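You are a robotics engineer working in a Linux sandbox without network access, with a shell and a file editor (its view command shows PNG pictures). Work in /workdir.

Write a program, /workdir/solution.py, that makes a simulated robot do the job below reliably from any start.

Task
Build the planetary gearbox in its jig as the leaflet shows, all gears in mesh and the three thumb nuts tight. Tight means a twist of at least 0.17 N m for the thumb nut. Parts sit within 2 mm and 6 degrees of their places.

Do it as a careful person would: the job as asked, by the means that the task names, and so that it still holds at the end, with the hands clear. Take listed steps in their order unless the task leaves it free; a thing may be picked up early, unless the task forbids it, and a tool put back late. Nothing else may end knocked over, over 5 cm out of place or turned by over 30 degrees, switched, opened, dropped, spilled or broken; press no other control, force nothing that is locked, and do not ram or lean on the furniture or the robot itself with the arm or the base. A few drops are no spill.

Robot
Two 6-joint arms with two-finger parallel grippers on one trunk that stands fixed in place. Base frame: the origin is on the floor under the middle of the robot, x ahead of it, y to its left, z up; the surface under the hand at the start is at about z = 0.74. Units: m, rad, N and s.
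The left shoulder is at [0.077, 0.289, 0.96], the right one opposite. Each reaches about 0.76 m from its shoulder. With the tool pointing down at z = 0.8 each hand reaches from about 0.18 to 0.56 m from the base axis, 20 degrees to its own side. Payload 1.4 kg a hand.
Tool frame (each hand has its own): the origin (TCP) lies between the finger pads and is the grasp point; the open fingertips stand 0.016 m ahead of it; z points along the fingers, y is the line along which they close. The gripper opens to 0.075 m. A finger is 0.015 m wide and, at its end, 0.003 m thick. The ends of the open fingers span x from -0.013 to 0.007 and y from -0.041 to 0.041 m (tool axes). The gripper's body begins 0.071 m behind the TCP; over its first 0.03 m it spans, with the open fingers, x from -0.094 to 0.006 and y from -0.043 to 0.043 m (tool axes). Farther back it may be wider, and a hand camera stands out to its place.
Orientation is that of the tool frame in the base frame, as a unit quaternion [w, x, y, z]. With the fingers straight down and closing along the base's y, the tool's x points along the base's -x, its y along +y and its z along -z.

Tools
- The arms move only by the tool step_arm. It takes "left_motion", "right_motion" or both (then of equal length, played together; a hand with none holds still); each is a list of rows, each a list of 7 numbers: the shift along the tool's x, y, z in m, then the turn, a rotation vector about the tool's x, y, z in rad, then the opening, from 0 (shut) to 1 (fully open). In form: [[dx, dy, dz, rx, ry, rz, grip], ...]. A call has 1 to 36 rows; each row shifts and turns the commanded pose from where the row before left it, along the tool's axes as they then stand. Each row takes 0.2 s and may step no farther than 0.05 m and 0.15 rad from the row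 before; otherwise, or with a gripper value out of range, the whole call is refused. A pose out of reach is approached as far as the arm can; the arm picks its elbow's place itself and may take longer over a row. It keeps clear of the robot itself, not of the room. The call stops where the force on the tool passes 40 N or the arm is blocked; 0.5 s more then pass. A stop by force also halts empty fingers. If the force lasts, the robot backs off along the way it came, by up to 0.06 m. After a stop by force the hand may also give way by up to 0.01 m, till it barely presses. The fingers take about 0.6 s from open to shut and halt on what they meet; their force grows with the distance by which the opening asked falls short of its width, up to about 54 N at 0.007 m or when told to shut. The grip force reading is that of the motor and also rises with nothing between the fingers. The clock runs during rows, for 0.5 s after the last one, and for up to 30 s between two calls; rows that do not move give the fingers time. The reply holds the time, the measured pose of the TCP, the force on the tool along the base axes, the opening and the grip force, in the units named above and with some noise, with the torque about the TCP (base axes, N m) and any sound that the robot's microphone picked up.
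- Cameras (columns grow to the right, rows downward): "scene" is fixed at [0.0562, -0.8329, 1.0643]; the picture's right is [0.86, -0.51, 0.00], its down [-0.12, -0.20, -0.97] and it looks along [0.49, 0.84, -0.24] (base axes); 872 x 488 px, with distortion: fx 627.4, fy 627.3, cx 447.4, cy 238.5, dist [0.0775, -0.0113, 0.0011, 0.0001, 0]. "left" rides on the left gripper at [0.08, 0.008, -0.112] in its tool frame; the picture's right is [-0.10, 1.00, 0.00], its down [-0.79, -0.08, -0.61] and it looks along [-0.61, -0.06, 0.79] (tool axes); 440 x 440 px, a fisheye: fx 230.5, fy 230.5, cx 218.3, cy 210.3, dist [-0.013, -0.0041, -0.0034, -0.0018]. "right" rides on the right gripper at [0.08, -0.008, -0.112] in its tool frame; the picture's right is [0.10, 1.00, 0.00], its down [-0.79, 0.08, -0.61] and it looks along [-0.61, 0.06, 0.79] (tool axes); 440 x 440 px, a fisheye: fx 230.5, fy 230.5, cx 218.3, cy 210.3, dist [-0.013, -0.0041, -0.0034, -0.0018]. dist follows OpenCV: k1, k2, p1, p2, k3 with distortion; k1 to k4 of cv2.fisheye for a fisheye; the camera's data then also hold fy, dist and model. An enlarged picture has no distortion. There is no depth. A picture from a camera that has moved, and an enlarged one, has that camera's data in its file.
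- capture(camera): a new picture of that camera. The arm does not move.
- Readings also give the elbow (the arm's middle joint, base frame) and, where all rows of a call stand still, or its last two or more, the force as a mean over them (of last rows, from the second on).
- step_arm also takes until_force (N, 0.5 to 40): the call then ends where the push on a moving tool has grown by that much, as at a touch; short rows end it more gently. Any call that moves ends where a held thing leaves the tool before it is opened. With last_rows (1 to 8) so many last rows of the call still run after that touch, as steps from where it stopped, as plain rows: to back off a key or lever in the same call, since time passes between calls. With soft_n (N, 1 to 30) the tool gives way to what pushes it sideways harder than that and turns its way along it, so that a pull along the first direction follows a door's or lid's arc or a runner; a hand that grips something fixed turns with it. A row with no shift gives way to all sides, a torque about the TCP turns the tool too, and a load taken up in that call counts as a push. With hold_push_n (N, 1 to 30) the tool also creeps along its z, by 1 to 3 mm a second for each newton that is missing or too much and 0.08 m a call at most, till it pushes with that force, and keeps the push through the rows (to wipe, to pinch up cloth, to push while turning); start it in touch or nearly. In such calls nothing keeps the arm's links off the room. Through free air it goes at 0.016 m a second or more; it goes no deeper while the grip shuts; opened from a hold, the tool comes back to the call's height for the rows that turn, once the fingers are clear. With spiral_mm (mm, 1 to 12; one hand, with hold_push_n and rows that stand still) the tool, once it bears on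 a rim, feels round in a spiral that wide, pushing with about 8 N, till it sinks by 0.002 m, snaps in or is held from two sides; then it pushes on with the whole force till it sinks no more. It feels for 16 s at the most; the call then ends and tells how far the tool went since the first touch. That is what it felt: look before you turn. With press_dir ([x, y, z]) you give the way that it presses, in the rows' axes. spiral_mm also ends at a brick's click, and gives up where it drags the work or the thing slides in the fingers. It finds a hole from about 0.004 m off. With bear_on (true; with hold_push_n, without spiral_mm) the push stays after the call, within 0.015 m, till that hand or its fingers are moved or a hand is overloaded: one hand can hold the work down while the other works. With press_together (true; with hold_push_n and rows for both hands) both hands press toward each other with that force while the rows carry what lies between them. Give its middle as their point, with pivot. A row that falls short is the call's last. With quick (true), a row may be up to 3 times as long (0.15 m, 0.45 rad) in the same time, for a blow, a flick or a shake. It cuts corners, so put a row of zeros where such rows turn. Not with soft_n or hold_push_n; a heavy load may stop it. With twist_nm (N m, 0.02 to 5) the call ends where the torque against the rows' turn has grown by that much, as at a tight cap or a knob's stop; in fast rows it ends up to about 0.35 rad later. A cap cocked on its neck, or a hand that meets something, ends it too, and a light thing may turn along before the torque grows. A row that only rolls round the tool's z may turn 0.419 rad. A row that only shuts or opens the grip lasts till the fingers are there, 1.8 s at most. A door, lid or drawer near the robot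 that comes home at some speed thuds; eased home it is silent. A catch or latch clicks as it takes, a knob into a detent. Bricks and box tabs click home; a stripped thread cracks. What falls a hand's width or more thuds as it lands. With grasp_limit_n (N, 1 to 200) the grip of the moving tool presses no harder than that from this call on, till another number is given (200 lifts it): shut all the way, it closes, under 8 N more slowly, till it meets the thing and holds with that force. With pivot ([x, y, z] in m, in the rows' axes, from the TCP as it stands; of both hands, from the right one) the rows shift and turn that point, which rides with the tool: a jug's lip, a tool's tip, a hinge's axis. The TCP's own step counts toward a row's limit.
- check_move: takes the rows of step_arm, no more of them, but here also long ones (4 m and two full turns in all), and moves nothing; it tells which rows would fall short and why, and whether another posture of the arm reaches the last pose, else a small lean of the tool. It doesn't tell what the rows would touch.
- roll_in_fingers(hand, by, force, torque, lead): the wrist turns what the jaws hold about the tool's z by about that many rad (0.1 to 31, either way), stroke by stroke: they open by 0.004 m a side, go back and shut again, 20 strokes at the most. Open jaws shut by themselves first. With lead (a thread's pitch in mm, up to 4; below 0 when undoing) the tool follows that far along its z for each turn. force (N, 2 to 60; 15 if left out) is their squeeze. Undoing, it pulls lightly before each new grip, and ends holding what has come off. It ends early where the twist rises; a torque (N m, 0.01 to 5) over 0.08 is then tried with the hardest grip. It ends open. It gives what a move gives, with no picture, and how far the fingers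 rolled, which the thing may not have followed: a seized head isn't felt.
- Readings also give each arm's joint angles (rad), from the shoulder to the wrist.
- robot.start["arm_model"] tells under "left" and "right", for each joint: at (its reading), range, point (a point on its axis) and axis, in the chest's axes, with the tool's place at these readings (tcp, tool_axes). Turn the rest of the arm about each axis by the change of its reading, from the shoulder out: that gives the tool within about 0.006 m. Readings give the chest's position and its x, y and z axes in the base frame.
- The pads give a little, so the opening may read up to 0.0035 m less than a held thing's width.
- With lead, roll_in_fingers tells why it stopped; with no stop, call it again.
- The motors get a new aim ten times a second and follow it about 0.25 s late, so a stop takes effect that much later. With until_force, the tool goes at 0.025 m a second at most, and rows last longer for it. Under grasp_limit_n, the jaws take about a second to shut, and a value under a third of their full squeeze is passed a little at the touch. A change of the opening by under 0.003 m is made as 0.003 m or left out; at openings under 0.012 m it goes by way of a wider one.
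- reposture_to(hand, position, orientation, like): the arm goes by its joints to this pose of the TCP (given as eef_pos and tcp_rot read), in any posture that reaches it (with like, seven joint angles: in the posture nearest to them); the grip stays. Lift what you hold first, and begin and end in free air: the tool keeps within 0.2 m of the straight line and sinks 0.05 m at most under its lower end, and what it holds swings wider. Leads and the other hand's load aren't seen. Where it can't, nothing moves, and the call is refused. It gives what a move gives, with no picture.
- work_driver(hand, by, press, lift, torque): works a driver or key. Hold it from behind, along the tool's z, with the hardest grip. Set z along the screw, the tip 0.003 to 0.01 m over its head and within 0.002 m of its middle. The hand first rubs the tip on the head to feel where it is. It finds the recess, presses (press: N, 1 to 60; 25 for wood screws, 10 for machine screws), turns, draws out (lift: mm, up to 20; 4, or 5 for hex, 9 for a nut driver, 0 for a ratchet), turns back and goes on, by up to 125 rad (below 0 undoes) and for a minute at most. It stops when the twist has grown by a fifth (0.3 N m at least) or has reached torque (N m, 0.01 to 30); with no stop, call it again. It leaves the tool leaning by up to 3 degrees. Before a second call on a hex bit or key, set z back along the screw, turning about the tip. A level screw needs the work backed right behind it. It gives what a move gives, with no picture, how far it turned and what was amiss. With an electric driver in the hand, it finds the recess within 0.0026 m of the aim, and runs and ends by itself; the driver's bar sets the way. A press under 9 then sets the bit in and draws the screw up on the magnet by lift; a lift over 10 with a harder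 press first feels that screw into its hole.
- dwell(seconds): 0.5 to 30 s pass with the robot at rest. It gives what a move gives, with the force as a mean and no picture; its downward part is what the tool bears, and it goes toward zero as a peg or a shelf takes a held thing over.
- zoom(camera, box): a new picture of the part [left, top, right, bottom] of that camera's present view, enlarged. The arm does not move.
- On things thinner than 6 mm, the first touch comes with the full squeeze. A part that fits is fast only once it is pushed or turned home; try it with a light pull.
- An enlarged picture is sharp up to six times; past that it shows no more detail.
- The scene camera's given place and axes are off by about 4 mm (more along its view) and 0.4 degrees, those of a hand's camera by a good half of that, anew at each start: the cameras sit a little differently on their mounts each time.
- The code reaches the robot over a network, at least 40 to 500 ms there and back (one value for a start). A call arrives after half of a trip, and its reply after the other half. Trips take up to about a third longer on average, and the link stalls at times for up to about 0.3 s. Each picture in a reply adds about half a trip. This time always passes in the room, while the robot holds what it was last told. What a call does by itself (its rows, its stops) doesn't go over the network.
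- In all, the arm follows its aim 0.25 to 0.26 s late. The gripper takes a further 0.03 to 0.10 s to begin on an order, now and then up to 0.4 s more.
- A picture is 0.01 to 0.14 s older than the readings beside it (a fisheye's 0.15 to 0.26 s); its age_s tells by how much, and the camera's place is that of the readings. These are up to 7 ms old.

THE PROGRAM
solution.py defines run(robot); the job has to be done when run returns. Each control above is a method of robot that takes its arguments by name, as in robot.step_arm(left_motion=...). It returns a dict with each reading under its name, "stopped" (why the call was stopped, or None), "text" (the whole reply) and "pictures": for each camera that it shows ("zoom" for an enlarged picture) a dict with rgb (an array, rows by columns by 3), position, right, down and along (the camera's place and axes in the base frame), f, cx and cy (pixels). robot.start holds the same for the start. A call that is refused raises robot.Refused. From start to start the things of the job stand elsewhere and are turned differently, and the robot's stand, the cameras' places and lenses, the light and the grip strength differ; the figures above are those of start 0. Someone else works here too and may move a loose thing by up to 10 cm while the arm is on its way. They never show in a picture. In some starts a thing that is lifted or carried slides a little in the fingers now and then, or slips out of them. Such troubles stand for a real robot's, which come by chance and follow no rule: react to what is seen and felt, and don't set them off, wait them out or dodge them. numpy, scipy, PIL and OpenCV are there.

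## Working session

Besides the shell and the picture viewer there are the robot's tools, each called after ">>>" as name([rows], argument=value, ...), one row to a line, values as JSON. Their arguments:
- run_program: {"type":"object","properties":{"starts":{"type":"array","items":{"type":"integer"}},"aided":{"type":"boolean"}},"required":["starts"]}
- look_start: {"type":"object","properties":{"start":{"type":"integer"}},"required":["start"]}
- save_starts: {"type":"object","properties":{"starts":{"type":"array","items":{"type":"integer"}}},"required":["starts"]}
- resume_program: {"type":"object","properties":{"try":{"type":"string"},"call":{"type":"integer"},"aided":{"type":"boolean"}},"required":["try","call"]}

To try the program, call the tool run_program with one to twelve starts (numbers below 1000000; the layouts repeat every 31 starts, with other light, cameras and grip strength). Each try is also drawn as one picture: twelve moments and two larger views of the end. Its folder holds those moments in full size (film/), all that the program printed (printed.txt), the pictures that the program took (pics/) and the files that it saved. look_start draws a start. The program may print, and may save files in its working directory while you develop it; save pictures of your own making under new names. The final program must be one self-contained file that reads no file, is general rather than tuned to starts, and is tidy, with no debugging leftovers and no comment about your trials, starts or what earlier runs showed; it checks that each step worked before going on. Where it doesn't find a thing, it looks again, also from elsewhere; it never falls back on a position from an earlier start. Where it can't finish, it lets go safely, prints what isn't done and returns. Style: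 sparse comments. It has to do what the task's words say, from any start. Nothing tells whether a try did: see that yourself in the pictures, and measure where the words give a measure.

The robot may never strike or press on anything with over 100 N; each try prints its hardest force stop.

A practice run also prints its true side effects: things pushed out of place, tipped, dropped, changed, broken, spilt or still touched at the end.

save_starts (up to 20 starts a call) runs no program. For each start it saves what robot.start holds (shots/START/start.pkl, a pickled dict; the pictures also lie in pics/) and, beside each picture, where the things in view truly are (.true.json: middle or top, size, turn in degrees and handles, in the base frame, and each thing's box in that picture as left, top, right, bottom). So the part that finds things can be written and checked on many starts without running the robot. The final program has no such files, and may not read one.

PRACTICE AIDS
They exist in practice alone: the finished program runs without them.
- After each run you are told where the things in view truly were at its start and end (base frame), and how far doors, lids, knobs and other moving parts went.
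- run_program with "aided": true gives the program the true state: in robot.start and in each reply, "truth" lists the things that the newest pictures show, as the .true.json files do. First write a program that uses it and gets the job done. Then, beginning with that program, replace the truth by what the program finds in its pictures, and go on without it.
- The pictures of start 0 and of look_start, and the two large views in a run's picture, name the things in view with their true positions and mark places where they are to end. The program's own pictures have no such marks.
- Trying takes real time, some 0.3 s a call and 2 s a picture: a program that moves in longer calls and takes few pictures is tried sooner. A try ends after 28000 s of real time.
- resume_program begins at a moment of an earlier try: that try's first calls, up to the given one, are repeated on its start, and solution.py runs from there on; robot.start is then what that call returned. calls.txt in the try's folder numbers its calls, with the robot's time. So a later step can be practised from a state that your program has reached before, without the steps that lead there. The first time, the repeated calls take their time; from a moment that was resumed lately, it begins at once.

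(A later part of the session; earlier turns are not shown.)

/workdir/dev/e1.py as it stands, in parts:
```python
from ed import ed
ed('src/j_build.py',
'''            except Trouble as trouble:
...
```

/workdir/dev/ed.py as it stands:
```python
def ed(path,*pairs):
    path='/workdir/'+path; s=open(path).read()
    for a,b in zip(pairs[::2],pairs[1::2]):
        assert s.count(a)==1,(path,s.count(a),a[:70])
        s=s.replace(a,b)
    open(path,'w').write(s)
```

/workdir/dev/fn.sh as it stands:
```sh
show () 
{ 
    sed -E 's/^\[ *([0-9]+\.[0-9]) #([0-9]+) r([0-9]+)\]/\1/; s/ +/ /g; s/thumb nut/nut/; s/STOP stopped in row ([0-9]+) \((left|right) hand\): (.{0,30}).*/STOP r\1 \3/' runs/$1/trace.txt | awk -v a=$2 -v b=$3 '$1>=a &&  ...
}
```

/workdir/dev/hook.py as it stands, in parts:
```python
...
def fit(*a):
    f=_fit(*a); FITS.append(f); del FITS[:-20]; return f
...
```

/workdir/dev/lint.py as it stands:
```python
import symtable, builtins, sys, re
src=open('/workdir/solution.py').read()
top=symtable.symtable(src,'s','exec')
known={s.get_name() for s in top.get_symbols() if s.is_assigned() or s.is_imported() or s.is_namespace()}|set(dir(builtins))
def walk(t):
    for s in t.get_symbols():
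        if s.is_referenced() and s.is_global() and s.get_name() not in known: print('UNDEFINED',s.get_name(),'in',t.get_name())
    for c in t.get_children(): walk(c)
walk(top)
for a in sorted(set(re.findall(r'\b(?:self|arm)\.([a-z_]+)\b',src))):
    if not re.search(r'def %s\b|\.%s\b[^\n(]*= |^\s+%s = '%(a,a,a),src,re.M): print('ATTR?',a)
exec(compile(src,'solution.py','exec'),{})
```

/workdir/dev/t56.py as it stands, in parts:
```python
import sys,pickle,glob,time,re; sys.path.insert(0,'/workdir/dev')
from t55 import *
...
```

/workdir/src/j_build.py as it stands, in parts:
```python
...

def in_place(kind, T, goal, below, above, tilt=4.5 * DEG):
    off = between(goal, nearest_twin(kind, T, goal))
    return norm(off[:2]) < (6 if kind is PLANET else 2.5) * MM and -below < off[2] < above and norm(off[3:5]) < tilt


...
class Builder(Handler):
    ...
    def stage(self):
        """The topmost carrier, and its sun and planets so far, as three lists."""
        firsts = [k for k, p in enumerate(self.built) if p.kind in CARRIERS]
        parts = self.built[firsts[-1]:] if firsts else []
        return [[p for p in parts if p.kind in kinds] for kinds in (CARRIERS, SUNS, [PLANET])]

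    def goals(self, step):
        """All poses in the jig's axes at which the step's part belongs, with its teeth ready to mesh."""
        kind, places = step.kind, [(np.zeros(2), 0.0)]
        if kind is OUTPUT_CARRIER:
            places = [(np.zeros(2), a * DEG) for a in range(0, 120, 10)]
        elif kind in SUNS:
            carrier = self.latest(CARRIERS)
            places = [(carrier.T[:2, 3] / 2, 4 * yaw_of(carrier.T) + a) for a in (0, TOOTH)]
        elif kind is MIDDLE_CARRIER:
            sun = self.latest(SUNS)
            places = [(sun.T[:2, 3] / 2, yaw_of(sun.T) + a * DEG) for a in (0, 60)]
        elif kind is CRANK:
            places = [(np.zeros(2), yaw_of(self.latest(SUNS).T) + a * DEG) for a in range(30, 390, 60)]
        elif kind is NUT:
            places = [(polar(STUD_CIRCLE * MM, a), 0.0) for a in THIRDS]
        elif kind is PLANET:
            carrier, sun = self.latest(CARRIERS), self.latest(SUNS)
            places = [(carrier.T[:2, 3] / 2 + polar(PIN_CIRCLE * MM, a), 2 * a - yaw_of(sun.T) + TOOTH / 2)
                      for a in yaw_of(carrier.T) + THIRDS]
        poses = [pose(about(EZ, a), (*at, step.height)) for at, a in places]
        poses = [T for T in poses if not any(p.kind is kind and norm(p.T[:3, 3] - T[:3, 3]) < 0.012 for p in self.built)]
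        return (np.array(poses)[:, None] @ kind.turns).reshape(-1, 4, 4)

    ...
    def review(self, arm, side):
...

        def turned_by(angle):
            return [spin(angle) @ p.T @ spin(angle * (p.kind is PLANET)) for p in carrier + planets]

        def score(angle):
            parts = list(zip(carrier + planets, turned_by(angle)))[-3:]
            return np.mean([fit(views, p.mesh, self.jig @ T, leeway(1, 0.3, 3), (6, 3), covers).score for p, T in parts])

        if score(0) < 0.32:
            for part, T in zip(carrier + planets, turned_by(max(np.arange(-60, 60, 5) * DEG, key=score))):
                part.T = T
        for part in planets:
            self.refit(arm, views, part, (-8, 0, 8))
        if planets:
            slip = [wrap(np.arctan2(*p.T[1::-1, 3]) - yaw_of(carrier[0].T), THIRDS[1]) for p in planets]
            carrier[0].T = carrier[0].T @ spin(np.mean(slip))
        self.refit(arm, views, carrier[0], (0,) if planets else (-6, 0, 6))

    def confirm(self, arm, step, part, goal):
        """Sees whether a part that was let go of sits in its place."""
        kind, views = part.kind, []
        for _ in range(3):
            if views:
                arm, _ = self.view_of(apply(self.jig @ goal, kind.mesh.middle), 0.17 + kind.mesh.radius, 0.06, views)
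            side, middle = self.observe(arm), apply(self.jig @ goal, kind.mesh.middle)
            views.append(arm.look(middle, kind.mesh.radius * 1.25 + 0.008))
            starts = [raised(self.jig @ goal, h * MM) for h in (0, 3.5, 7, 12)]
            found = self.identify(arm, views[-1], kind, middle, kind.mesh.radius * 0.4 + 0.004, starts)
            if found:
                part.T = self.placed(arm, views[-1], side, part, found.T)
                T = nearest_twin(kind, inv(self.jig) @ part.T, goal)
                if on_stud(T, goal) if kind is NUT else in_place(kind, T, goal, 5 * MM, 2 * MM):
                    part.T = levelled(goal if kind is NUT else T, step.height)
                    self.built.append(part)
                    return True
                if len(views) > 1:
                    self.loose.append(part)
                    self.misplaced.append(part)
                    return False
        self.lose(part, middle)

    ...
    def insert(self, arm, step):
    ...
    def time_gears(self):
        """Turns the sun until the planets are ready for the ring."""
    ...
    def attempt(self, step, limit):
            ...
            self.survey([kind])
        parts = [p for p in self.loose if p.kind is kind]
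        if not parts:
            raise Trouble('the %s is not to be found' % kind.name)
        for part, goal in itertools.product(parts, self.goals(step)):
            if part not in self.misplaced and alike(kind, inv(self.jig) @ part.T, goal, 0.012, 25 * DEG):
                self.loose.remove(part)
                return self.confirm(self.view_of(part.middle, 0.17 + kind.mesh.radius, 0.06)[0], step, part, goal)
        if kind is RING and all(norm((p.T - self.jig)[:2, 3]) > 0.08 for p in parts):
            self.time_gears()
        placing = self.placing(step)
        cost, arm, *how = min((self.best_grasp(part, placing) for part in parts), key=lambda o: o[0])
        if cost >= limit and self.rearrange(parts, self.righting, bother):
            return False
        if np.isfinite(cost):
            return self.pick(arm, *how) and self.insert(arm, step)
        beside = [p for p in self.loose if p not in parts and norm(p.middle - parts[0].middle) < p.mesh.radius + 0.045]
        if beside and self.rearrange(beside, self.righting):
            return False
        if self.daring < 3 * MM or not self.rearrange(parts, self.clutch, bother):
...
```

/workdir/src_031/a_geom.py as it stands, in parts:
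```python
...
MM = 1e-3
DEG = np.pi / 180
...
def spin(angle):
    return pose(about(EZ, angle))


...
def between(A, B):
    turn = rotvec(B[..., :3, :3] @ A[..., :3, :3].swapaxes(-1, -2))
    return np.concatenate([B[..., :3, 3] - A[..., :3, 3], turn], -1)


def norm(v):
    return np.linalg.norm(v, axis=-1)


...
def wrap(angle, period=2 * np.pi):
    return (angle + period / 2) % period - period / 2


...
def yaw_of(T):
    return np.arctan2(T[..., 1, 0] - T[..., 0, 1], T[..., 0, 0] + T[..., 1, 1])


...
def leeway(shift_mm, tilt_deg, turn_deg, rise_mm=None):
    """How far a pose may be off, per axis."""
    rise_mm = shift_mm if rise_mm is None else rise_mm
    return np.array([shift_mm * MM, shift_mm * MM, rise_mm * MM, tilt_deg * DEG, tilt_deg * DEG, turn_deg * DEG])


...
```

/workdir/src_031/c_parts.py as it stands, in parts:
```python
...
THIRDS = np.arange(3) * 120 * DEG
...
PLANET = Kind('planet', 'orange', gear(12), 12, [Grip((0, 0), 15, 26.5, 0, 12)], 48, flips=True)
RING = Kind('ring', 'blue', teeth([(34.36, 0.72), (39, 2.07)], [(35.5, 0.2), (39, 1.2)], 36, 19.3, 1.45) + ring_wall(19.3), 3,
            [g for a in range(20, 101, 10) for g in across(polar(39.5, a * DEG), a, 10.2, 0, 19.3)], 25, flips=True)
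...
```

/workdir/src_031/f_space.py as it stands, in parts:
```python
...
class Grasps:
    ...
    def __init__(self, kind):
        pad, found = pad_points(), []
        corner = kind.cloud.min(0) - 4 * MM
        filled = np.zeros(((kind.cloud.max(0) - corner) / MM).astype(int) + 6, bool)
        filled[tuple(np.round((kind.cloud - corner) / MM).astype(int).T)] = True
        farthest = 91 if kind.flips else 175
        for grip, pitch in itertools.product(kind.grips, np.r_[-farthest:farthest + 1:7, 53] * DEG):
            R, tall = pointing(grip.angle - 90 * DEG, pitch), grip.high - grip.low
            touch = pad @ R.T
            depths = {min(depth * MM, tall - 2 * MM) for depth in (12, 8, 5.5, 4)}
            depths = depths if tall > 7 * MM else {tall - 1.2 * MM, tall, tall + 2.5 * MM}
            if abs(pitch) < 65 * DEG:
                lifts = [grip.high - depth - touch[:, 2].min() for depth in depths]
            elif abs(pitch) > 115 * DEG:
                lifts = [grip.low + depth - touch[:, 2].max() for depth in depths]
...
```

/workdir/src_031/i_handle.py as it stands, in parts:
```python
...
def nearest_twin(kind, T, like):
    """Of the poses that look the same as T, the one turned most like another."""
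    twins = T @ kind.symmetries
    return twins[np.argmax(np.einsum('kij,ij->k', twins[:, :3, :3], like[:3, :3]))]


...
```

```bash
cd /workdir; cat > /tmp/e5.py <<'EOF'
import sys; sys.path.insert(0,'/workdir/dev')
from ed import ed
ed('src/j_build.py','''def in_place(kind, T, goal, below, above, tilt=4.5 * DEG):
    off = between(goal, nearest_twin(kind, T, goal))
    return norm(off[:2]) < (6 if kind is PLANET else 2.5) * MM and -below < off[2] < above and norm(off[3:5]) < tilt
''','''def in_place(kind, T, goal, below, above, tilt=4.5 * DEG, swing=6 * MM):
    """Whether a part at T is at its goal; a planet may have swung round with its carrier."""
    off = between(goal, nearest_twin(kind, T, goal))
    return norm(off[:2]) < (swing if kind is PLANET else 2.5 * MM) and -below < off[2] < above and norm(off[3:5]) < tilt


def bearing_of(T):
    return np.arctan2(T[1, 3], T[0, 3])


def carried_round(part, angle):
    """The pose of a carrier or a planet once the carrier has turned and the sun has not."""
    return spin(angle) @ part.T @ spin(angle * (part.kind is PLANET))
''','''        def turned_by(angle):
            return [spin(angle) @ p.T @ spin(angle * (p.kind is PLANET)) for p in carrier + planets]

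        def score(angle):
            parts = list(zip(carrier + planets, turned_by(angle)))[-3:]
            return np.mean([fit(views, p.mesh, self.jig @ T, leeway(1, 0.3, 3), (6, 3), covers).score for p, T in parts])

        if score(0) < 0.32:
            for part, T in zip(carrier + planets, turned_by(max(np.arange(-60, 60, 5) * DEG, key=score))):
                part.T = T
''','''        def score(angle):
            return np.mean([fit(views, p.mesh, self.jig @ carried_round(p, angle), leeway(1, 0.3, 3), (6, 3), covers).score
                            for p in (carrier + planets)[-3:]])

        if score(0) < 0.32:
            self.turn_stage(max(np.arange(-60, 60, 5) * DEG, key=score))
''','''wrap(np.arctan2(*p.T[1::-1, 3]) - yaw_of(carrier[0].T), THIRDS[1])''','''wrap(bearing_of(p.T) - yaw_of(carrier[0].T), THIRDS[1])''',
'''    def goals(self, step):''','''    def turn_stage(self, angle):
        carrier, _, planets = self.stage()
        for part in carrier + planets:
            part.T = carried_round(part, angle)

    def goals(self, step):''',
'''in_place(kind, T, goal, 5 * MM, 2 * MM):
''','''in_place(kind, T, goal, 5 * MM, 2 * MM, swing=11 * MM):
                    if kind is PLANET and norm((T - goal)[:2, 3]) > 3 * MM:
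                        self.turn_stage(wrap(bearing_of(T) - bearing_of(goal)))
''','''        if kind is RING and all(norm((p.T - self.jig)[:2, 3]) > 0.08 for p in parts):
            self.time_gears()
        placing = self.placing(step)
''','''        strays = [p for p in parts if norm((p.T - self.jig)[:2, 3]) < kind.mesh.radius + 0.04]
        if kind is RING and not strays:
            self.time_gears()
        parts, placing = strays or parts, self.placing(step)
''')
EOF
cd dev; python /tmp/e5.py; cd ..; sed -i 's/bearing_of/azimuth_of/g' src/j_build.py; dev/build.sh dev/hook.py dev/exp9.py; . dev/fn.sh; W=120 X="TEXT|goal|held|SURVEY|lacking|scan" dev/tq.sh 031_start239 "STEP 12" 34
```

```text
ATTR? told
865 === STEP 12 ring
870 mesh error 5.51
870 TROUBLE the ring lost
875 id v279 ring OK edge 0.67 col 0.87 n 984 tilt 1 [104.9 144.3 -15.3] low 753.6
879 mesh error 5.46
879 PICK ring left lean 53 in part 53 tilt 1 w 10.20 slack 0.20
888 id v284 ring OK edge 0.58 col 0.91 n 939 tilt 2 [94.3 150.2 -35.4] low 731.6
888 NOT PICKED width 40.5 [8.0 -4.6 45.7 -0.6 -2.4 -0.3] [4.5 -2.7 -1.2]
896 mesh error 5.60
896 TROUBLE the ring lost
901 id v288 ring OK edge 0.68 col 0.87 n 1020 tilt 0 [105.5 143.5 -14.0] low 754.1
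905 mesh error 5.55
905 CLUTCH ring inf
905 TROUBLE the ring lost
910 id v293 ring OK edge 0.68 col 0.86 n 1021 tilt 1 [104.7 145.8 -14.5] low 754.1
914 mesh error 5.60
914 PICK ring left lean 53 in part 53 tilt 1 w 10.20 slack 0.20
924 id v298 ring OK edge 0.56 col 0.86 n 613 tilt 2 [96.6 149.4 -32.8] low 734.4
924 NOT PICKED width 40.5 [5.4 -6.0 52.7 -0.8 -2.9 -1.5] [0.7 -0.9 1.5]
931 mesh error 5.60
931 CLUTCH ring inf
931 TROUBLE the ring lost
936 id v302 ring OK edge 0.67 col 0.87 n 995 tilt 0 [105.6 143.3 -14.0] low 754.0
940 mesh error 5.51
940 PICK ring left lean 56 in part 56 tilt 0 w 10.20 slack 0.35
950 id v307 ring OK edge 0.53 col 0.81 n 540 tilt 1 [104.7 146.1 -18.0] low 750.4
954 lower [-1.0 1.2 15.2 0.1 0.1 -0.0] -> [-0.8 0.5 -0.6 -0.3 -0.2 0.2] F [-1.7 0.0 1.1]
956 picked width 8.9 [1.6 0.1 -0.5 -0.4 -0.8 0.3] [4.3 -1.1 0.5]
956 SET DOWN ring
965 lower [-0.6 -0.7 19.5 -0.1 0.1 -0.6] -> [1.3 -0.0 0.5 -0.0 -0.1 0.2] F [-2.2 1.9 -0.1]
965 release tilt 3 lean 53
968 id v310 ring OK edge 0.54 col 0.85 n 488 tilt 1 [-56.8 149.6 -17.1] low 750.8
975 mesh error 5.60
975 PICK ring right lean 36 in part 35 tilt 1 w 10.20 slack 0.80
```

```bash
cd /workdir; cp src_031/f_space.py /tmp/f31.py; sed -i 's/np.r_\[-farthest:farthest + 1:7, 53\] \* DEG/np.arange(-farthest, farthest + 1, 7) * DEG/' src/f_space.py; cat dev/t47.py; python dev/t47.py 031_start239 880 889;  python dev/t47.py 031_start239 945 951; OMP_NUM_THREADS=1 python dev/show.py runs/031_start239 279 284 298 307 size=400 cols=4
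```

```text
import sys,pickle,glob,re; sys.path.insert(0,'/workdir/dev')
from feas import *
L=pickle.load(open('/workdir/runs/%s/log.pkl'%sys.argv[1],'rb')); a,b=map(float,sys.argv[2:4])
for t,name,read,aim,F,M,w,q in L:
    if a<=t<=b: print('%.1f'%t,name[0],np.round(read[:3,3]*1e3),np.round(between(read,aim)[:3]*1e3),F,'w%.0f'%(w*1e3),np.round(q/DEG))
885.4 r [ 440. -342. 1023.] [0. 0. 0.] [ 2.2 -0.9  0.8] w75 [-20.  13.  85.  67.  45. -68.]
888.5 l [667.  -7. 802.] [-0.  1. -1.] [ 4.5 -2.7 -1.2] w40 [ 24.  78.  31.  23.  76. -13.]
947.2 r [ 440. -342. 1022.] [-0.  0.  1.] [ 0.7  0.2 -0.8] w75 [-20.  13.  85.  67.  45. -68.]
950.2 l [667. -11. 808.] [ 1.  4. -8.] [ 1.  -0.1  2.1] w40 [ 24.  74.  39.  15.  75. -13.]
```

View /workdir/dev/a.png

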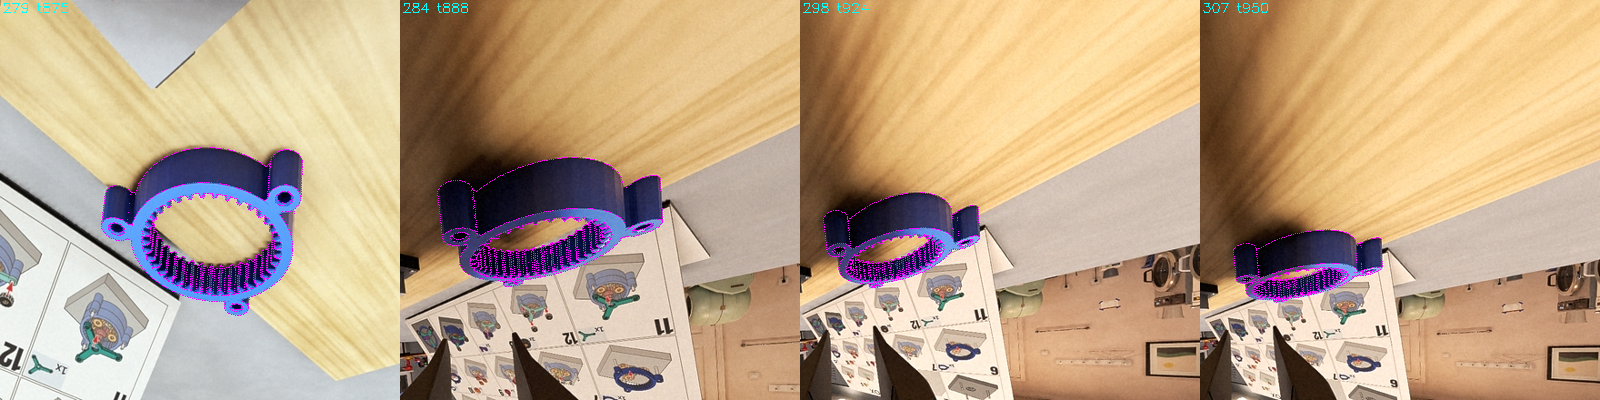

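```bash
cd /workdir; ls; wc -l src/*.py; cat dev/build.sh; diff -r src src_031 | head -150
```

```text
dev
mock
pics
runs
shots
solution.py
src
src_016
src_019
src_022
src_023
src_027
src_029
src_030
src_031
start0
   118 src/a_geom.py
    96 src/b_mesh.py
   168 src/c_parts.py
   230 src/d_view.py
   128 src/dd_find.py
   254 src/e_arm.py
   107 src/f_space.py
   244 src/g_bench.py
   110 src/h_scout.py
   217 src/i_handle.py
   335 src/j_build.py
   193 src/k_nuts.py
  2200 total
#!/bin/bash
cd /workdir; cat $(LC_ALL=C ls src/*.py) "$@" > solution.py; python dev/lint.py
diff -r src/f_space.py src_031/f_space.py
70c70
<         for grip, pitch in itertools.product(kind.grips, np.arange(-farthest, farthest + 1, 7) * DEG):
---
>         for grip, pitch in itertools.product(kind.grips, np.r_[-farthest:farthest + 1:7, 53] * DEG):
diff -r src/j_build.py src_031/j_build.py
25,26c25
< def in_place(kind, T, goal, below, above, tilt=4.5 * DEG, swing=6 * MM):
<     """Whether a part at T is at its goal; a planet may have swung round with its carrier."""
---
> def in_place(kind, T, goal, below, above, tilt=4.5 * DEG):
28,37c27
<     return norm(off[:2]) < (swing if kind is PLANET else 2.5 * MM) and -below < off[2] < above and norm(off[3:5]) < tilt
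< 
< 
< def azimuth_of(T):
<     return np.arctan2(T[1, 3], T[0, 3])
< 
< 
< def carried_round(part, angle):
<     """The pose of a carrier or a planet once the carrier has turned and the sun has not."""
<     return spin(angle) @ part.T @ spin(angle * (part.kind is PLANET))
---
>     return norm(off[:2]) < (6 if kind is PLANET else 2.5) * MM and -below < off[2] < above and norm(off[3:5]) < tilt
60,64d49
<     def turn_stage(self, angle):
<         carrier, _, planets = self.stage()
<         for part in carrier + planets:
<             part.T = carried_round(part, angle)
< 
142a128,130
>         def turned_by(angle):
>             return [spin(angle) @ p.T @ spin(angle * (p.kind is PLANET)) for p in carrier + planets]
> 
144,145c132,133
<             return np.mean([fit(views, p.mesh, self.jig @ carried_round(p, angle), leeway(1, 0.3, 3), (6, 3), covers).score
<                             for p in (carrier + planets)[-3:]])
---
>             parts = list(zip(carrier + planets, turned_by(angle)))[-3:]
>             return np.mean([fit(views, p.mesh, self.jig @ T, leeway(1, 0.3, 3), (6, 3), covers).score for p, T in parts])
148c136,137
<             self.turn_stage(max(np.arange(-60, 60, 5) * DEG, key=score))
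---
>             for part, T in zip(carrier + planets, turned_by(max(np.arange(-60, 60, 5) * DEG, key=score))):
>                 part.T = T
152c141
<             slip = [wrap(azimuth_of(p.T) - yaw_of(carrier[0].T), THIRDS[1]) for p in planets]
---
>             slip = [wrap(np.arctan2(*p.T[1::-1, 3]) - yaw_of(carrier[0].T), THIRDS[1]) for p in planets]
169,171c158
<                 if on_stud(T, goal) if kind is NUT else in_place(kind, T, goal, 5 * MM, 2 * MM, swing=11 * MM):
<                     if kind is PLANET and norm((T - goal)[:2, 3]) > 3 * MM:
<                         self.turn_stage(wrap(azimuth_of(T) - azimuth_of(goal)))
---
>                 if on_stud(T, goal) if kind is NUT else in_place(kind, T, goal, 5 * MM, 2 * MM):
212c199
<         near, straight = (in_place(step.kind, T, goal, 6 * MM, step.entry - 2.5 * MM, tilt * DEG) for tilt in (20, 4.5))
---
>         near, straight = (in_place(step.kind, T, goal, 6 * MM, step.entry - 5 * MM, tilt * DEG) for tilt in (20, 4.5))
310,311c297
<         strays = [p for p in parts if norm((p.T - self.jig)[:2, 3]) < kind.mesh.radius + 0.04]
<         if kind is RING and not strays:
---
>         if kind is RING and all(norm((p.T - self.jig)[:2, 3]) > 0.08 for p in parts):
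313c299
<         parts, placing = strays or parts, self.placing(step)
---
>         placing = self.placing(step)
```

```bash
cd /workdir; dev/build.sh dev/hook.py dev/exp9.py; cat dev/exp9.py; time OMP_NUM_THREADS=1 python dev/mock.py runs/030_start212/state_s.pkl a 2>&1 | tail -15; tail -20 mock/a/trace.txt
```

```text
ATTR? told
def main(robot):
    if 'MOCK_STATE' not in os.environ: return real_run(robot)
    b=restore(robot,'',Fitter)
    for step in STEPS[len(b.built):int(os.environ.get('UPTO',99))]: b.put_in(step)
    stand_back(b)
def run(robot): guarded(main,robot)
done 1166.6000000000988 176.516953863
[1150.2 #1059 r173]  ranged v500 by -0.1 edge 0.71 n 68 miss -0.0 angle 85
[1150.2 #1059 r173] held v501 crank edge 0.70 width 20.0 change [0.2 -0.1 -0.3 0.1 -0.0 -0.0]
[1150.2 #1060 r174] review v502 middle c [-0.1 -0.1 20.7 30.0] input su [-0.1 -0.1 25.1 119.2] planet [-20.7 12.0 25.3 135.2] planet [21.2 11.9 25.3 105.2] planet [-0.1 -24.1 25.3 -74.4]
[1150.2 #1060 r174]  goal [0.0 0.0 46.5 -150.8] drop 0.00 lean 42 slack 0.74
[1153.3 #1063 r174]  approach [-0.0 -0.0 1.5 -0.0 0.0 -0.0] calls 3
[1154.4 #1064 r174]  lower [-0.0 -0.0 12.1 -0.0 0.0 -0.0] -> [-0.0 -0.0 0.0 -0.0 0.0 -0.0] F [0.0 0.0 0.0]
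[1154.4 #1065 r174] jig v503 edge 0.85 n 336 change [-0.0 -0.0 0.0 -0.0 -0.0 -0.0]
[1154.4 #1066 r174] jig v504 edge 0.82 n 426 change [0.0 -0.0 -0.0 -0.0 0.0 0.0]
[1154.4 #1067 r174]  ranged v505 by 0.0 edge 0.73 n 67 miss 0.0 angle 85
[1154.4 #1067 r174] held v506 crank edge 0.72 width 20.0 change [-0.1 0.0 0.1 0.0 0.0 0.0]
[1154.4 #1067 r174]  on course [-0.3 -0.2 -0.1 0.0 0.0 -0.0]
[1155.7 #1068 r174]  lower [-0.3 -0.2 -0.1 0.0 0.0 -0.0] -> [0.0 0.0 -0.0 -0.0 0.0 0.0] F [0.0 0.0 0.0]
[1155.7 #1068 r174]  release tilt 0 lean 42
[1157.8 #1070 r175] jig v507 edge 0.85 n 366 change [-0.0 0.0 -0.0 0.0 0.0 0.0]
[1157.8 #1071 r175] jig v508 edge 0.82 n 427 change [0.0 -0.0 0.0 -0.1 0.0 0.0]
[1157.8 #1072 r176] identify v509 crank OK edge 0.69 col 0.94 n 256 tilt 0 [-12.3 -6.9 57.2] low 824.5
[1157.8 #1072 r176]  ranged v510 by -0.0 edge 0.74 n 138 miss 0.0 angle 79
[1157.8 #1072 r176] PLACED crank [0.0 0.0 0.0 -0.1 0.0 0.0]
[1157.8 #1072 r176] CHECKPOINT 17 1072
[1166.6 #1074 r176] END cpu 176.52
real	2m57.490s
user	2m55.831s
sys	0m0.817s
```

```bash
cd /workdir; cat src/a_geom.py src/b_mesh.py src/c_parts.py
```

```text
"""Builds the two-stage planetary gearbox in its jig, guided by the hand cameras."""
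import itertools

import cv2
import numpy as np
from scipy.spatial.transform import Rotation

MM = 1e-3
DEG = np.pi / 180
EX, EY, EZ = np.eye(3)


class Trouble(Exception):
    """A try did not work out."""


class Defeat(Exception):
    """There is no point in trying again."""


# ---------------------------------------------------------------- rigid motions

def rot(v):
    return Rotation.from_rotvec(np.array(v, float).reshape(-1, 3)).as_matrix().reshape(np.shape(v) + (3,))


def rotvec(R):
    return Rotation.from_matrix(np.array(R).reshape(-1, 3, 3)).as_rotvec().reshape(np.shape(R)[:-1])


def pose(R=np.eye(3), p=(0, 0, 0)):
    T = np.zeros(np.broadcast_shapes(np.shape(R)[:-2], np.shape(p)[:-1]) + (4, 4))
    T[..., :3, :3], T[..., :3, 3], T[..., 3, 3] = R, p, 1
    return T


def inv(T):
    R = T[..., :3, :3].swapaxes(-1, -2)
    return pose(R, -(R @ T[..., :3, 3:])[..., 0])


def shift(x=0.0, y=0.0, z=0.0):
    return pose(p=(x, y, z))


def about(axis, angle):
    return rot(np.multiply.outer(angle, axis))


def spin(angle):
    return pose(about(EZ, angle))


def swivelled(T, centre, angle):
    """T turned about the upright through a point."""
    return shift(*centre) @ spin(angle) @ shift(*-centre) @ T


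def raised(T, height):
    return shift(z=height) @ T


def apply(T, points):
    return points @ T[:3, :3].T + T[:3, 3]


def moved(T, step):
    """T shifted by step[:3] and turned about its own origin by step[3:], in the outer axes."""
    return pose(rot(step[..., 3:]) @ T[..., :3, :3], T[..., :3, 3] + step[..., :3])


def between(A, B):
    turn = rotvec(B[..., :3, :3] @ A[..., :3, :3].swapaxes(-1, -2))
    return np.concatenate([B[..., :3, 3] - A[..., :3, 3], turn], -1)


def norm(v):
    return np.linalg.norm(v, axis=-1)


def unit(v):
    return v / np.maximum(norm(v), 1e-12)[..., None]


def wrap(angle, period=2 * np.pi):
    return (angle + period / 2) % period - period / 2


def tilt_of(T):
    return np.arccos(np.clip(T[..., 2, 2], -1, 1))


def yaw_of(T):
    return np.arctan2(T[..., 1, 0] - T[..., 0, 1], T[..., 0, 0] + T[..., 1, 1])


def aligning(a, b):
    """The least rotation that takes direction a to b."""
    axis = np.cross(a, b)
    angle = np.arctan2(norm(axis), np.dot(a, b))
    if norm(axis) < 1e-9:
        axis = np.cross(a, EX if abs(a[0]) < 0.9 else EY)
    return rot(unit(axis) * angle)


def polar(radius, angle):
    return np.stack([radius * np.cos(angle), radius * np.sin(angle)], -1)


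def leeway(shift_mm, tilt_deg, turn_deg, rise_mm=None):
    """How far a pose may be off, per axis."""
    rise_mm = shift_mm if rise_mm is None else rise_mm
    return np.array([shift_mm * MM, shift_mm * MM, rise_mm * MM, tilt_deg * DEG, tilt_deg * DEG, turn_deg * DEG])


def pointing(heading, pitch):
    """A tool that points down, leans by pitch toward the heading, and closes across it."""
    return about(EZ, heading) @ about(EY, -np.asarray(pitch)) @ np.diag([-1.0, 1, -1])


# ---------------------------------------------------------------- meshes (sizes in mm)

def circle(radius, n=24, at=(0, 0), phase=0.0):
    return polar(radius, phase + np.arange(n) * 2 * np.pi / n) + at


def polygon(apothem, sides, n, at=(0, 0), phase=0.0):
    """A regular polygon given by n points, with a flat facing the phase."""
    angle = np.arange(n) * 2 * np.pi / n
    return polar(apothem / np.cos(wrap(angle, 2 * np.pi / sides)), angle + phase) + at


def mirrored(half, turn=0.0):
    half = np.array(half, float)
    return np.vstack([half * (1, -1), half[::-1]]) @ rot(EZ * turn)[:2, :2].T


def solid(*rings, skin='body'):
    """A closed surface through (outline, z) rings: up the outside, down the inside."""
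    return np.array([np.c_[o, np.full(len(o), z)] for o, z in rings]) * MM, skin


def capped(*rings, skin='body'):
    first, last = [(o * 0 + o.mean(0), z) for o, z in (rings[0], rings[-1])]
    return solid(first, *rings, last, skin=skin)


def turned(profile, at=(0, 0), skin='body', n=24):
    return solid(*[(circle(r, n, at), z) for r, z in profile], skin=skin)


def slab(outline, z0, z1, skin='body'):
    return capped((outline, z0), (outline, z1), skin=skin)


def box(x0, x1, y0, y1, z0, z1, skin='body', turn=0.0):
    corners = np.array([(x0, y0), (x1, y0), (x1, y1), (x0, y1)], float)
    return slab(corners @ rot(EZ * turn)[:2, :2].T, z0, z1, skin)


def pin(radius, z0, z1, chamfer, at=(0, 0), skin='steel'):
    return turned([(0, z0), (radius, z0), (radius, z1 - chamfer), (radius - chamfer, z1), (0, z1)], at, skin)


def holed(outer, hole, chamfer, height):
    middle = outer.mean(0)
    mouth = middle + (hole - middle) * (1 + chamfer / np.linalg.norm(hole - middle, axis=1).min())
    return solid((mouth, 0), (outer, 0), (outer, height), (mouth, height), (hole, height - chamfer), (hole, chamfer))


def ragged(counts):
    """For groups of the given sizes: each member's group and its place in it."""
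    group = np.repeat(np.arange(len(counts)), counts)
    return group, np.arange(len(group)) - np.repeat(np.cumsum(counts) - counts, counts)


class Mesh:
    def __init__(self, solids):
        points, quads, edges, sides, skins, rounded = [], [], [], [], [], []
        for rings, skin in solids:
            r, n = rings.shape[:2]
            i = np.arange(r * n).reshape(r, n)
            after, above = np.roll(i, -1, 1), np.roll(i, -1, 0)
            base = sum(map(len, points))
            points.append(rings.reshape(-1, 3))
            quads.append(base + np.stack([i, after, np.roll(after, -1, 0), above], -1).reshape(-1, 4))
            edges += [base + np.stack([i, other], -1).reshape(-1, 2) for other in (after, above)]
            sides += [base + np.stack([i, np.roll(i, 1, axis)], -1).reshape(-1, 2) for axis in (0, 1)]
            skins += [skin] * (r * n)
            rounded += [False] * (r * n) + [n > 10] * (r * n)
        self.points, self.quads, self.skins = np.vstack(points), np.vstack(quads), np.array(skins)
        corners = self.points[self.quads]
        area = np.cross(corners[:, 2] - corners[:, 0], corners[:, 3] - corners[:, 1]) / 2
        real = np.linalg.norm(area, axis=1) > 1e-11
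        self.normals, self.middles = unit(area) * real[:, None], corners.mean(1)
        edges, sides = np.vstack(edges), np.vstack(sides)
        bend = np.einsum('ij,ij->i', self.normals[sides[:, 0]], self.normals[sides[:, 1]])
        length = np.linalg.norm(self.points[edges[:, 0]] - self.points[edges[:, 1]], axis=1)
        keep = (length > 1e-5) & (bend < 0.9999) & real[sides].all(1)
        self.edges, self.sides = edges[keep], sides[keep]
        self.sharp = (bend < np.where(rounded, 0.55, 0.85))[keep]
        self.middle = self.points.mean(0)
        self.radius = np.linalg.norm(self.points - self.middle, axis=1).max()

    def surface(self, spacing):
        """Points all over the surface, one to each cube of that size."""
        a, b, c, d = self.points[self.quads].transpose(1, 0, 2)
        across, along = (np.ceil(np.maximum(np.linalg.norm(p, axis=1), np.linalg.norm(q, axis=1)) / spacing * 1.3).astype(int) + 1
                         for p, q in ((b - a, c - d), (d - a, c - b)))
        k, place = ragged(across * along)
        u = (place % across[k] / np.maximum(across[k] - 1, 1))[:, None]
        v = (place // across[k] / np.maximum(along[k] - 1, 1))[:, None]
        points = (a[k] * (1 - u) + b[k] * u) * (1 - v) + (d[k] * (1 - u) + c[k] * u) * v
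        return points[np.unique(np.round(points / spacing) @ (1, 1e4, 1e8), return_index=True)[1]]


# ---------------------------------------------------------------- the kit

TABLE, BOARD, PLATE = 0.740, 0.754, 0.778
BOARD_SIZE = 0.135, 0.35      # half its depth and half its width
TABLE_EDGE = -0.222           # from the jig's middle
THIRDS = np.arange(3) * 120 * DEG
STUD_CIRCLE, PIN_CIRCLE = 52, 24
STUD_TOP = 54 * MM


def teeth(full, end, count, height, chamfer):
    turns = np.arange(count) * 2 * np.pi / count
    return [capped((mirrored(end, a), 0), (mirrored(full, a), chamfer), (mirrored(full, a), height - chamfer),
                   (mirrored(end, a), height)) for a in turns]


def gear(height):
    full = [(8.8, 1.38), (10.75, 1.6), (11.96, 1.36), (13.6, 0.47)]
    end = [(8.8, 0.8), (10.25, 0.58), (11.26, 0.43), (12.53, 0.24)]
    return teeth(full, end, 12, height, 1.2) + [holed(circle(9.54), polygon(3.11, 12, 24), 0.7, height)]


def hexagon(apothem, z0, z1, chamfer):
    outline = circle(apothem / np.cos(30 * DEG), 6, phase=30 * DEG)
    return capped((outline, z0), (outline, z1 - chamfer), (outline * (1 - chamfer / apothem), z1))


def carrier_arms():
    return [s for a in THIRDS for s in (slab(mirrored([(8.5, 6), (27.5, 6), (30.5, 3)], a), 0, 4.45),
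                                        pin(3, 3, 16.2, 1.15, polar(PIN_CIRCLE, a)))]


def eyes(height):
    return [s for a in THIRDS for s in (
        holed(circle(8, 16, polar(STUD_CIRCLE, a), a), polygon(3.3, 8, 16, polar(STUD_CIRCLE, a), a), 0.85, height),
        box(42, 47, -5.6, 5.6, 0, height, turn=a))]


def ring_wall(height):
    outer, root = (circle(r, 36, phase=5 * DEG) for r in (44.6, 38.45))
    return eyes(height) + [solid((root, 0), (outer, 0), (outer, height), (root, height))]


def spider_solids():
    hub = holed(circle(14.6), polygon(6.3, 12, 24), 0.9, 5.5)
    return eyes(5.5) + [hub] + [box(10, 44.5, -7, 7, 0, 5.5, turn=a) for a in THIRDS]


def nut_solids():
    knob, core = circle(1, 84) * (11.92 + 0.58 * np.cos(np.arange(84) * np.pi / 3))[:, None], circle(4.3, 84)
    return [solid((core, 4.1), (knob, 4.1), (knob, 14), (core, 14)),
            turned([(4.3, 0), (7.3, 0), (7.3, 5), (4.3, 5)]),
            turned([(3.9, -0.05), (4.4, -0.05), (4.4, 14.05), (3.9, 14.05), (3.2, 13.3), (3.2, 0.7)], skin='brass'),
            turned([(3.15, 0.9), (3.5, 0.9), (3.5, 13.1), (3.15, 13.1)], skin='steel')]


def base_solids():
    square = circle(1, 48)
    square *= 62 / np.abs(square).max(1, keepdims=True)
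    bore = [(circle(r, 48), z) for r, z in ((14.7, 0), (14.15, -0.6), (14.15, -6), (7.8, -6), (7.8, -23.7))]
    blocks = [box(*xy, -23.7, -15.3, turn=k * 90 * DEG) for k in range(4)
              for xy in ((62.3, 70.2, 48.4, 70.2), (48.4, 62.8, 62.3, 70.2))]
    studs = [pin(2.8, 0, STUD_TOP / MM, 1, polar(STUD_CIRCLE, a)) for a in THIRDS]
    return [solid((square, -23.7), (square, 0), *bore)] + blocks + studs


class Grip:
    """Where two pads can hold a part: the middle, the closing line, the width and the heights they touch."""

    def __init__(self, at, angle, width, low, high, cost=0.0):
        self.at, self.angle, self.cost = np.array(at) * MM, angle * DEG, cost
        self.width, self.low, self.high = width * MM, low * MM, high * MM


class Kind:
    """A sort of part. It looks the same order times in a turn, and rights itself from a tilt of steady degrees."""

    def __init__(self, name, colour, solids, order, grips, steady, flips=False):
        self.name, self.colour, self.mesh, self.order, self.grips = name, colour, Mesh(solids), order, grips
        self.steady = steady * DEG
        self.colours = {skin: shade for skin, shade in (('body', colour), ('brass', 'brass')) if skin in self.mesh.skins}
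        self.bottom, self.top = self.mesh.points[:, 2].min(), self.mesh.points[:, 2].max()
        self.turns = spin(2 * np.pi * np.arange(order) / order)
        self.flips, self.over = flips, pose(rot(EX * np.pi), EZ * self.top)
        self.symmetries = np.concatenate([self.turns, self.turns @ self.over]) if flips else self.turns
        self.cloud = self.mesh.surface(1 * MM)
        self.grasps = self.aspects = None

    def upward(self, T):
        return T @ self.over if self.flips and T[2, 2] < 0 else T


def across(at, angle, *sizes, **cost):
    return [Grip(at, angle + half, *sizes, **cost) for half in (0, 180)]


def all_round(at, angles, *sizes, **cost):
    return [Grip(at, angle, *sizes, **cost) for angle in angles]


def carrier_grips(by_one_arm, by_two_pins):
    return (across((9.25, 0), 0, 42.5, 0, 4.45) + across((6, 10.4), -30, 47.6, 4.45, 15, cost=by_two_pins)
            + across((17, 0), 90, 12, 0, 4.45, cost=by_one_arm) + all_round((PIN_CIRCLE, 0), range(0, 360, 30), 6, 4.45, 15.4, cost=5))


BASE = Mesh(base_solids())
HOUSING = Mesh(base_solids() + ring_wall(38.5) + [(rings + EZ * 38.6 * MM, skin) for rings, skin in spider_solids()])
STANDS = Mesh([pin(radius, -24, height - 24, 0.3, at) for at, radius, height in (
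    ((-26, -112), 6, 5), ((73, -150), 9.5, 21), ((-15, -198), 10, 10), ((-15, -198), 4.5, 18),
    ((60.5, -283), 11.5, 11.3), ((60.5, -283), 4.5, 19.3))])
BEARING = Kind('bearing', 'blue', [
    turned([(12.5, 0), (13.5, 0), (14, 0.5), (14, 7.5), (13.5, 8), (12.5, 8)], skin='steel', n=36),
    turned([(6.7, 0), (8.4, 0), (8.4, 8), (6.7, 8), (6.05, 7.35), (6.05, 0.65)], skin='steel', n=36),
    turned([(8.2, 0.2), (12.7, 0.2), (12.7, 7.8), (8.2, 7.8)], n=36)], 24, [Grip((0, 0), 0, 28, 0, 8)], 50, flips=True)
OUTPUT_CARRIER = Kind('output carrier', 'green', carrier_arms() + [
    slab(circle(12, 20), 0, 4.45), pin(2.5, 3, 14.75, 1.1),
    turned([(0, -20), (4.9, -20), (5.9, -19), (5.9, 1), (0, 1)])], 3,
    carrier_grips(3, 6) + all_round((0, 0), range(0, 120, 20), 5, 4.45, 14)
    + all_round((0, 0), range(0, 120, 20), 11.8, -19, 0, cost=0.5), 50)
MIDDLE_SUN = Kind('middle sun', 'yellow', gear(13) + [hexagon(6, 9, 18, 0.8), pin(2.5, 17, 28, 1)], 6,
                  [Grip((0, 0), a, 26.5, 0, 13) for a in (15, 45)], 42)
PLANET = Kind('planet', 'orange', gear(12), 12, [Grip((0, 0), 15, 26.5, 0, 12)], 48, flips=True)
RING = Kind('ring', 'blue', teeth([(34.36, 0.72), (39, 2.07)], [(35.5, 0.2), (39, 1.2)], 36, 19.3, 1.45) + ring_wall(19.3), 3,
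            [g for a in range(20, 101, 10) for g in across(polar(39.5, a * DEG), a, 10.2, 0, 19.3)], 25, flips=True)
MIDDLE_CARRIER = Kind('middle carrier', 'white', carrier_arms() + [holed(circle(12), polygon(6.17, 6, 24), 0.8, 4.45)], 3,
                      carrier_grips(0.5, 0.5), 30)
INPUT_SUN = Kind('input sun', 'red', gear(13) + [pin(6.05, 9, 21.4, 0.3, skin='body'), hexagon(5, 20, 32, 1)], 6,
                 [Grip((0, 0), a, 26.5, 0, 13) for a in (15, 45)] + [Grip((0, 0), 0, 10, 21.4, 31, cost=1.0)], 38)
SPIDER = Kind('spider', 'teal', spider_solids(), 3,
              [g for r in (22, 27, 33) for g in across((r, 0), 90, 14, 0, 5.5, cost=r / 30)], 25, flips=True)
NUT = Kind('thumb nut', 'black', nut_solids(), 14, [Grip((0, 0), 180 / 14, 24.2, 4.1, 14)], 30)
CRANK = Kind('crank', 'purple', [
    holed(circle(10.5, phase=30 * DEG), polygon(5.2, 6, 24, phase=30 * DEG), 0.8, 10),
    slab(mirrored([(8, 6.5), (32.1, 6.5), (36.1, 3.1)]), 0, 6.4), pin(6.27, 5, 29, 1.8, (29, 0), 'body')], 1,
    across((0, 0), 90, 21, 0, 10) + across((16, 0), 90, 13, 0, 6.4, cost=0.5)
    + [g for a in range(0, 180, 20) for g in across((29, 0), a, 12.5, 8, 27, cost=1.5)]
    + [g for side in (-1, 1) for g in across((29, 3.5 * side), 8 * side, 12.5, 8, 27, cost=3)], 22)
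KIT = {BEARING: 1, OUTPUT_CARRIER: 1, MIDDLE_SUN: 1, PLANET: 6, RING: 2, MIDDLE_CARRIER: 1, INPUT_SUN: 1,
       SPIDER: 1, NUT: 3, CRANK: 1}


class Part:
    def __init__(self, kind, T):
        self.kind, self.mesh, self.T = kind, kind.mesh, T

    @property
    def middle(self):
        return apply(self.T, self.mesh.middle)


# ---------------------------------------------------------------- the hand's shape, in tool axes

SPAN = 0.075
FINGER = [(-58, -90, 4.2, 27.8, 20), (-40, -60, 3.2, 20.3, 14), (-27, -45, 2.4, 14.8, 8),
          (-9.3, -29.6, 1.4, 7.4, 5), (6, -14.5, 0.55, 4.6, 3.5), (16, -3.2, 0, 2.9, 2.9)]


def finger_solids(width):
    """FINGER lists, for each z: the back edge's x, the inner face's y, and the outer y in front and behind."""
    sections = [(np.array([(back, inner), (6.5, inner), (6.5, front), (back, behind)]) + (0, width / MM / 2), z)
                for z, back, inner, front, behind in FINGER]
    return [capped(*sections), capped(*[(o[::-1] * (1, -1), z) for o, z in sections])]


PALM = Mesh([box(-98, 9, -66, 66, -84, -57), pin(40, -215, -80, 1, (-44, 0))])
CAMERA_POD = Mesh([box(66, 102, -24, 24, -136, -96)])
```

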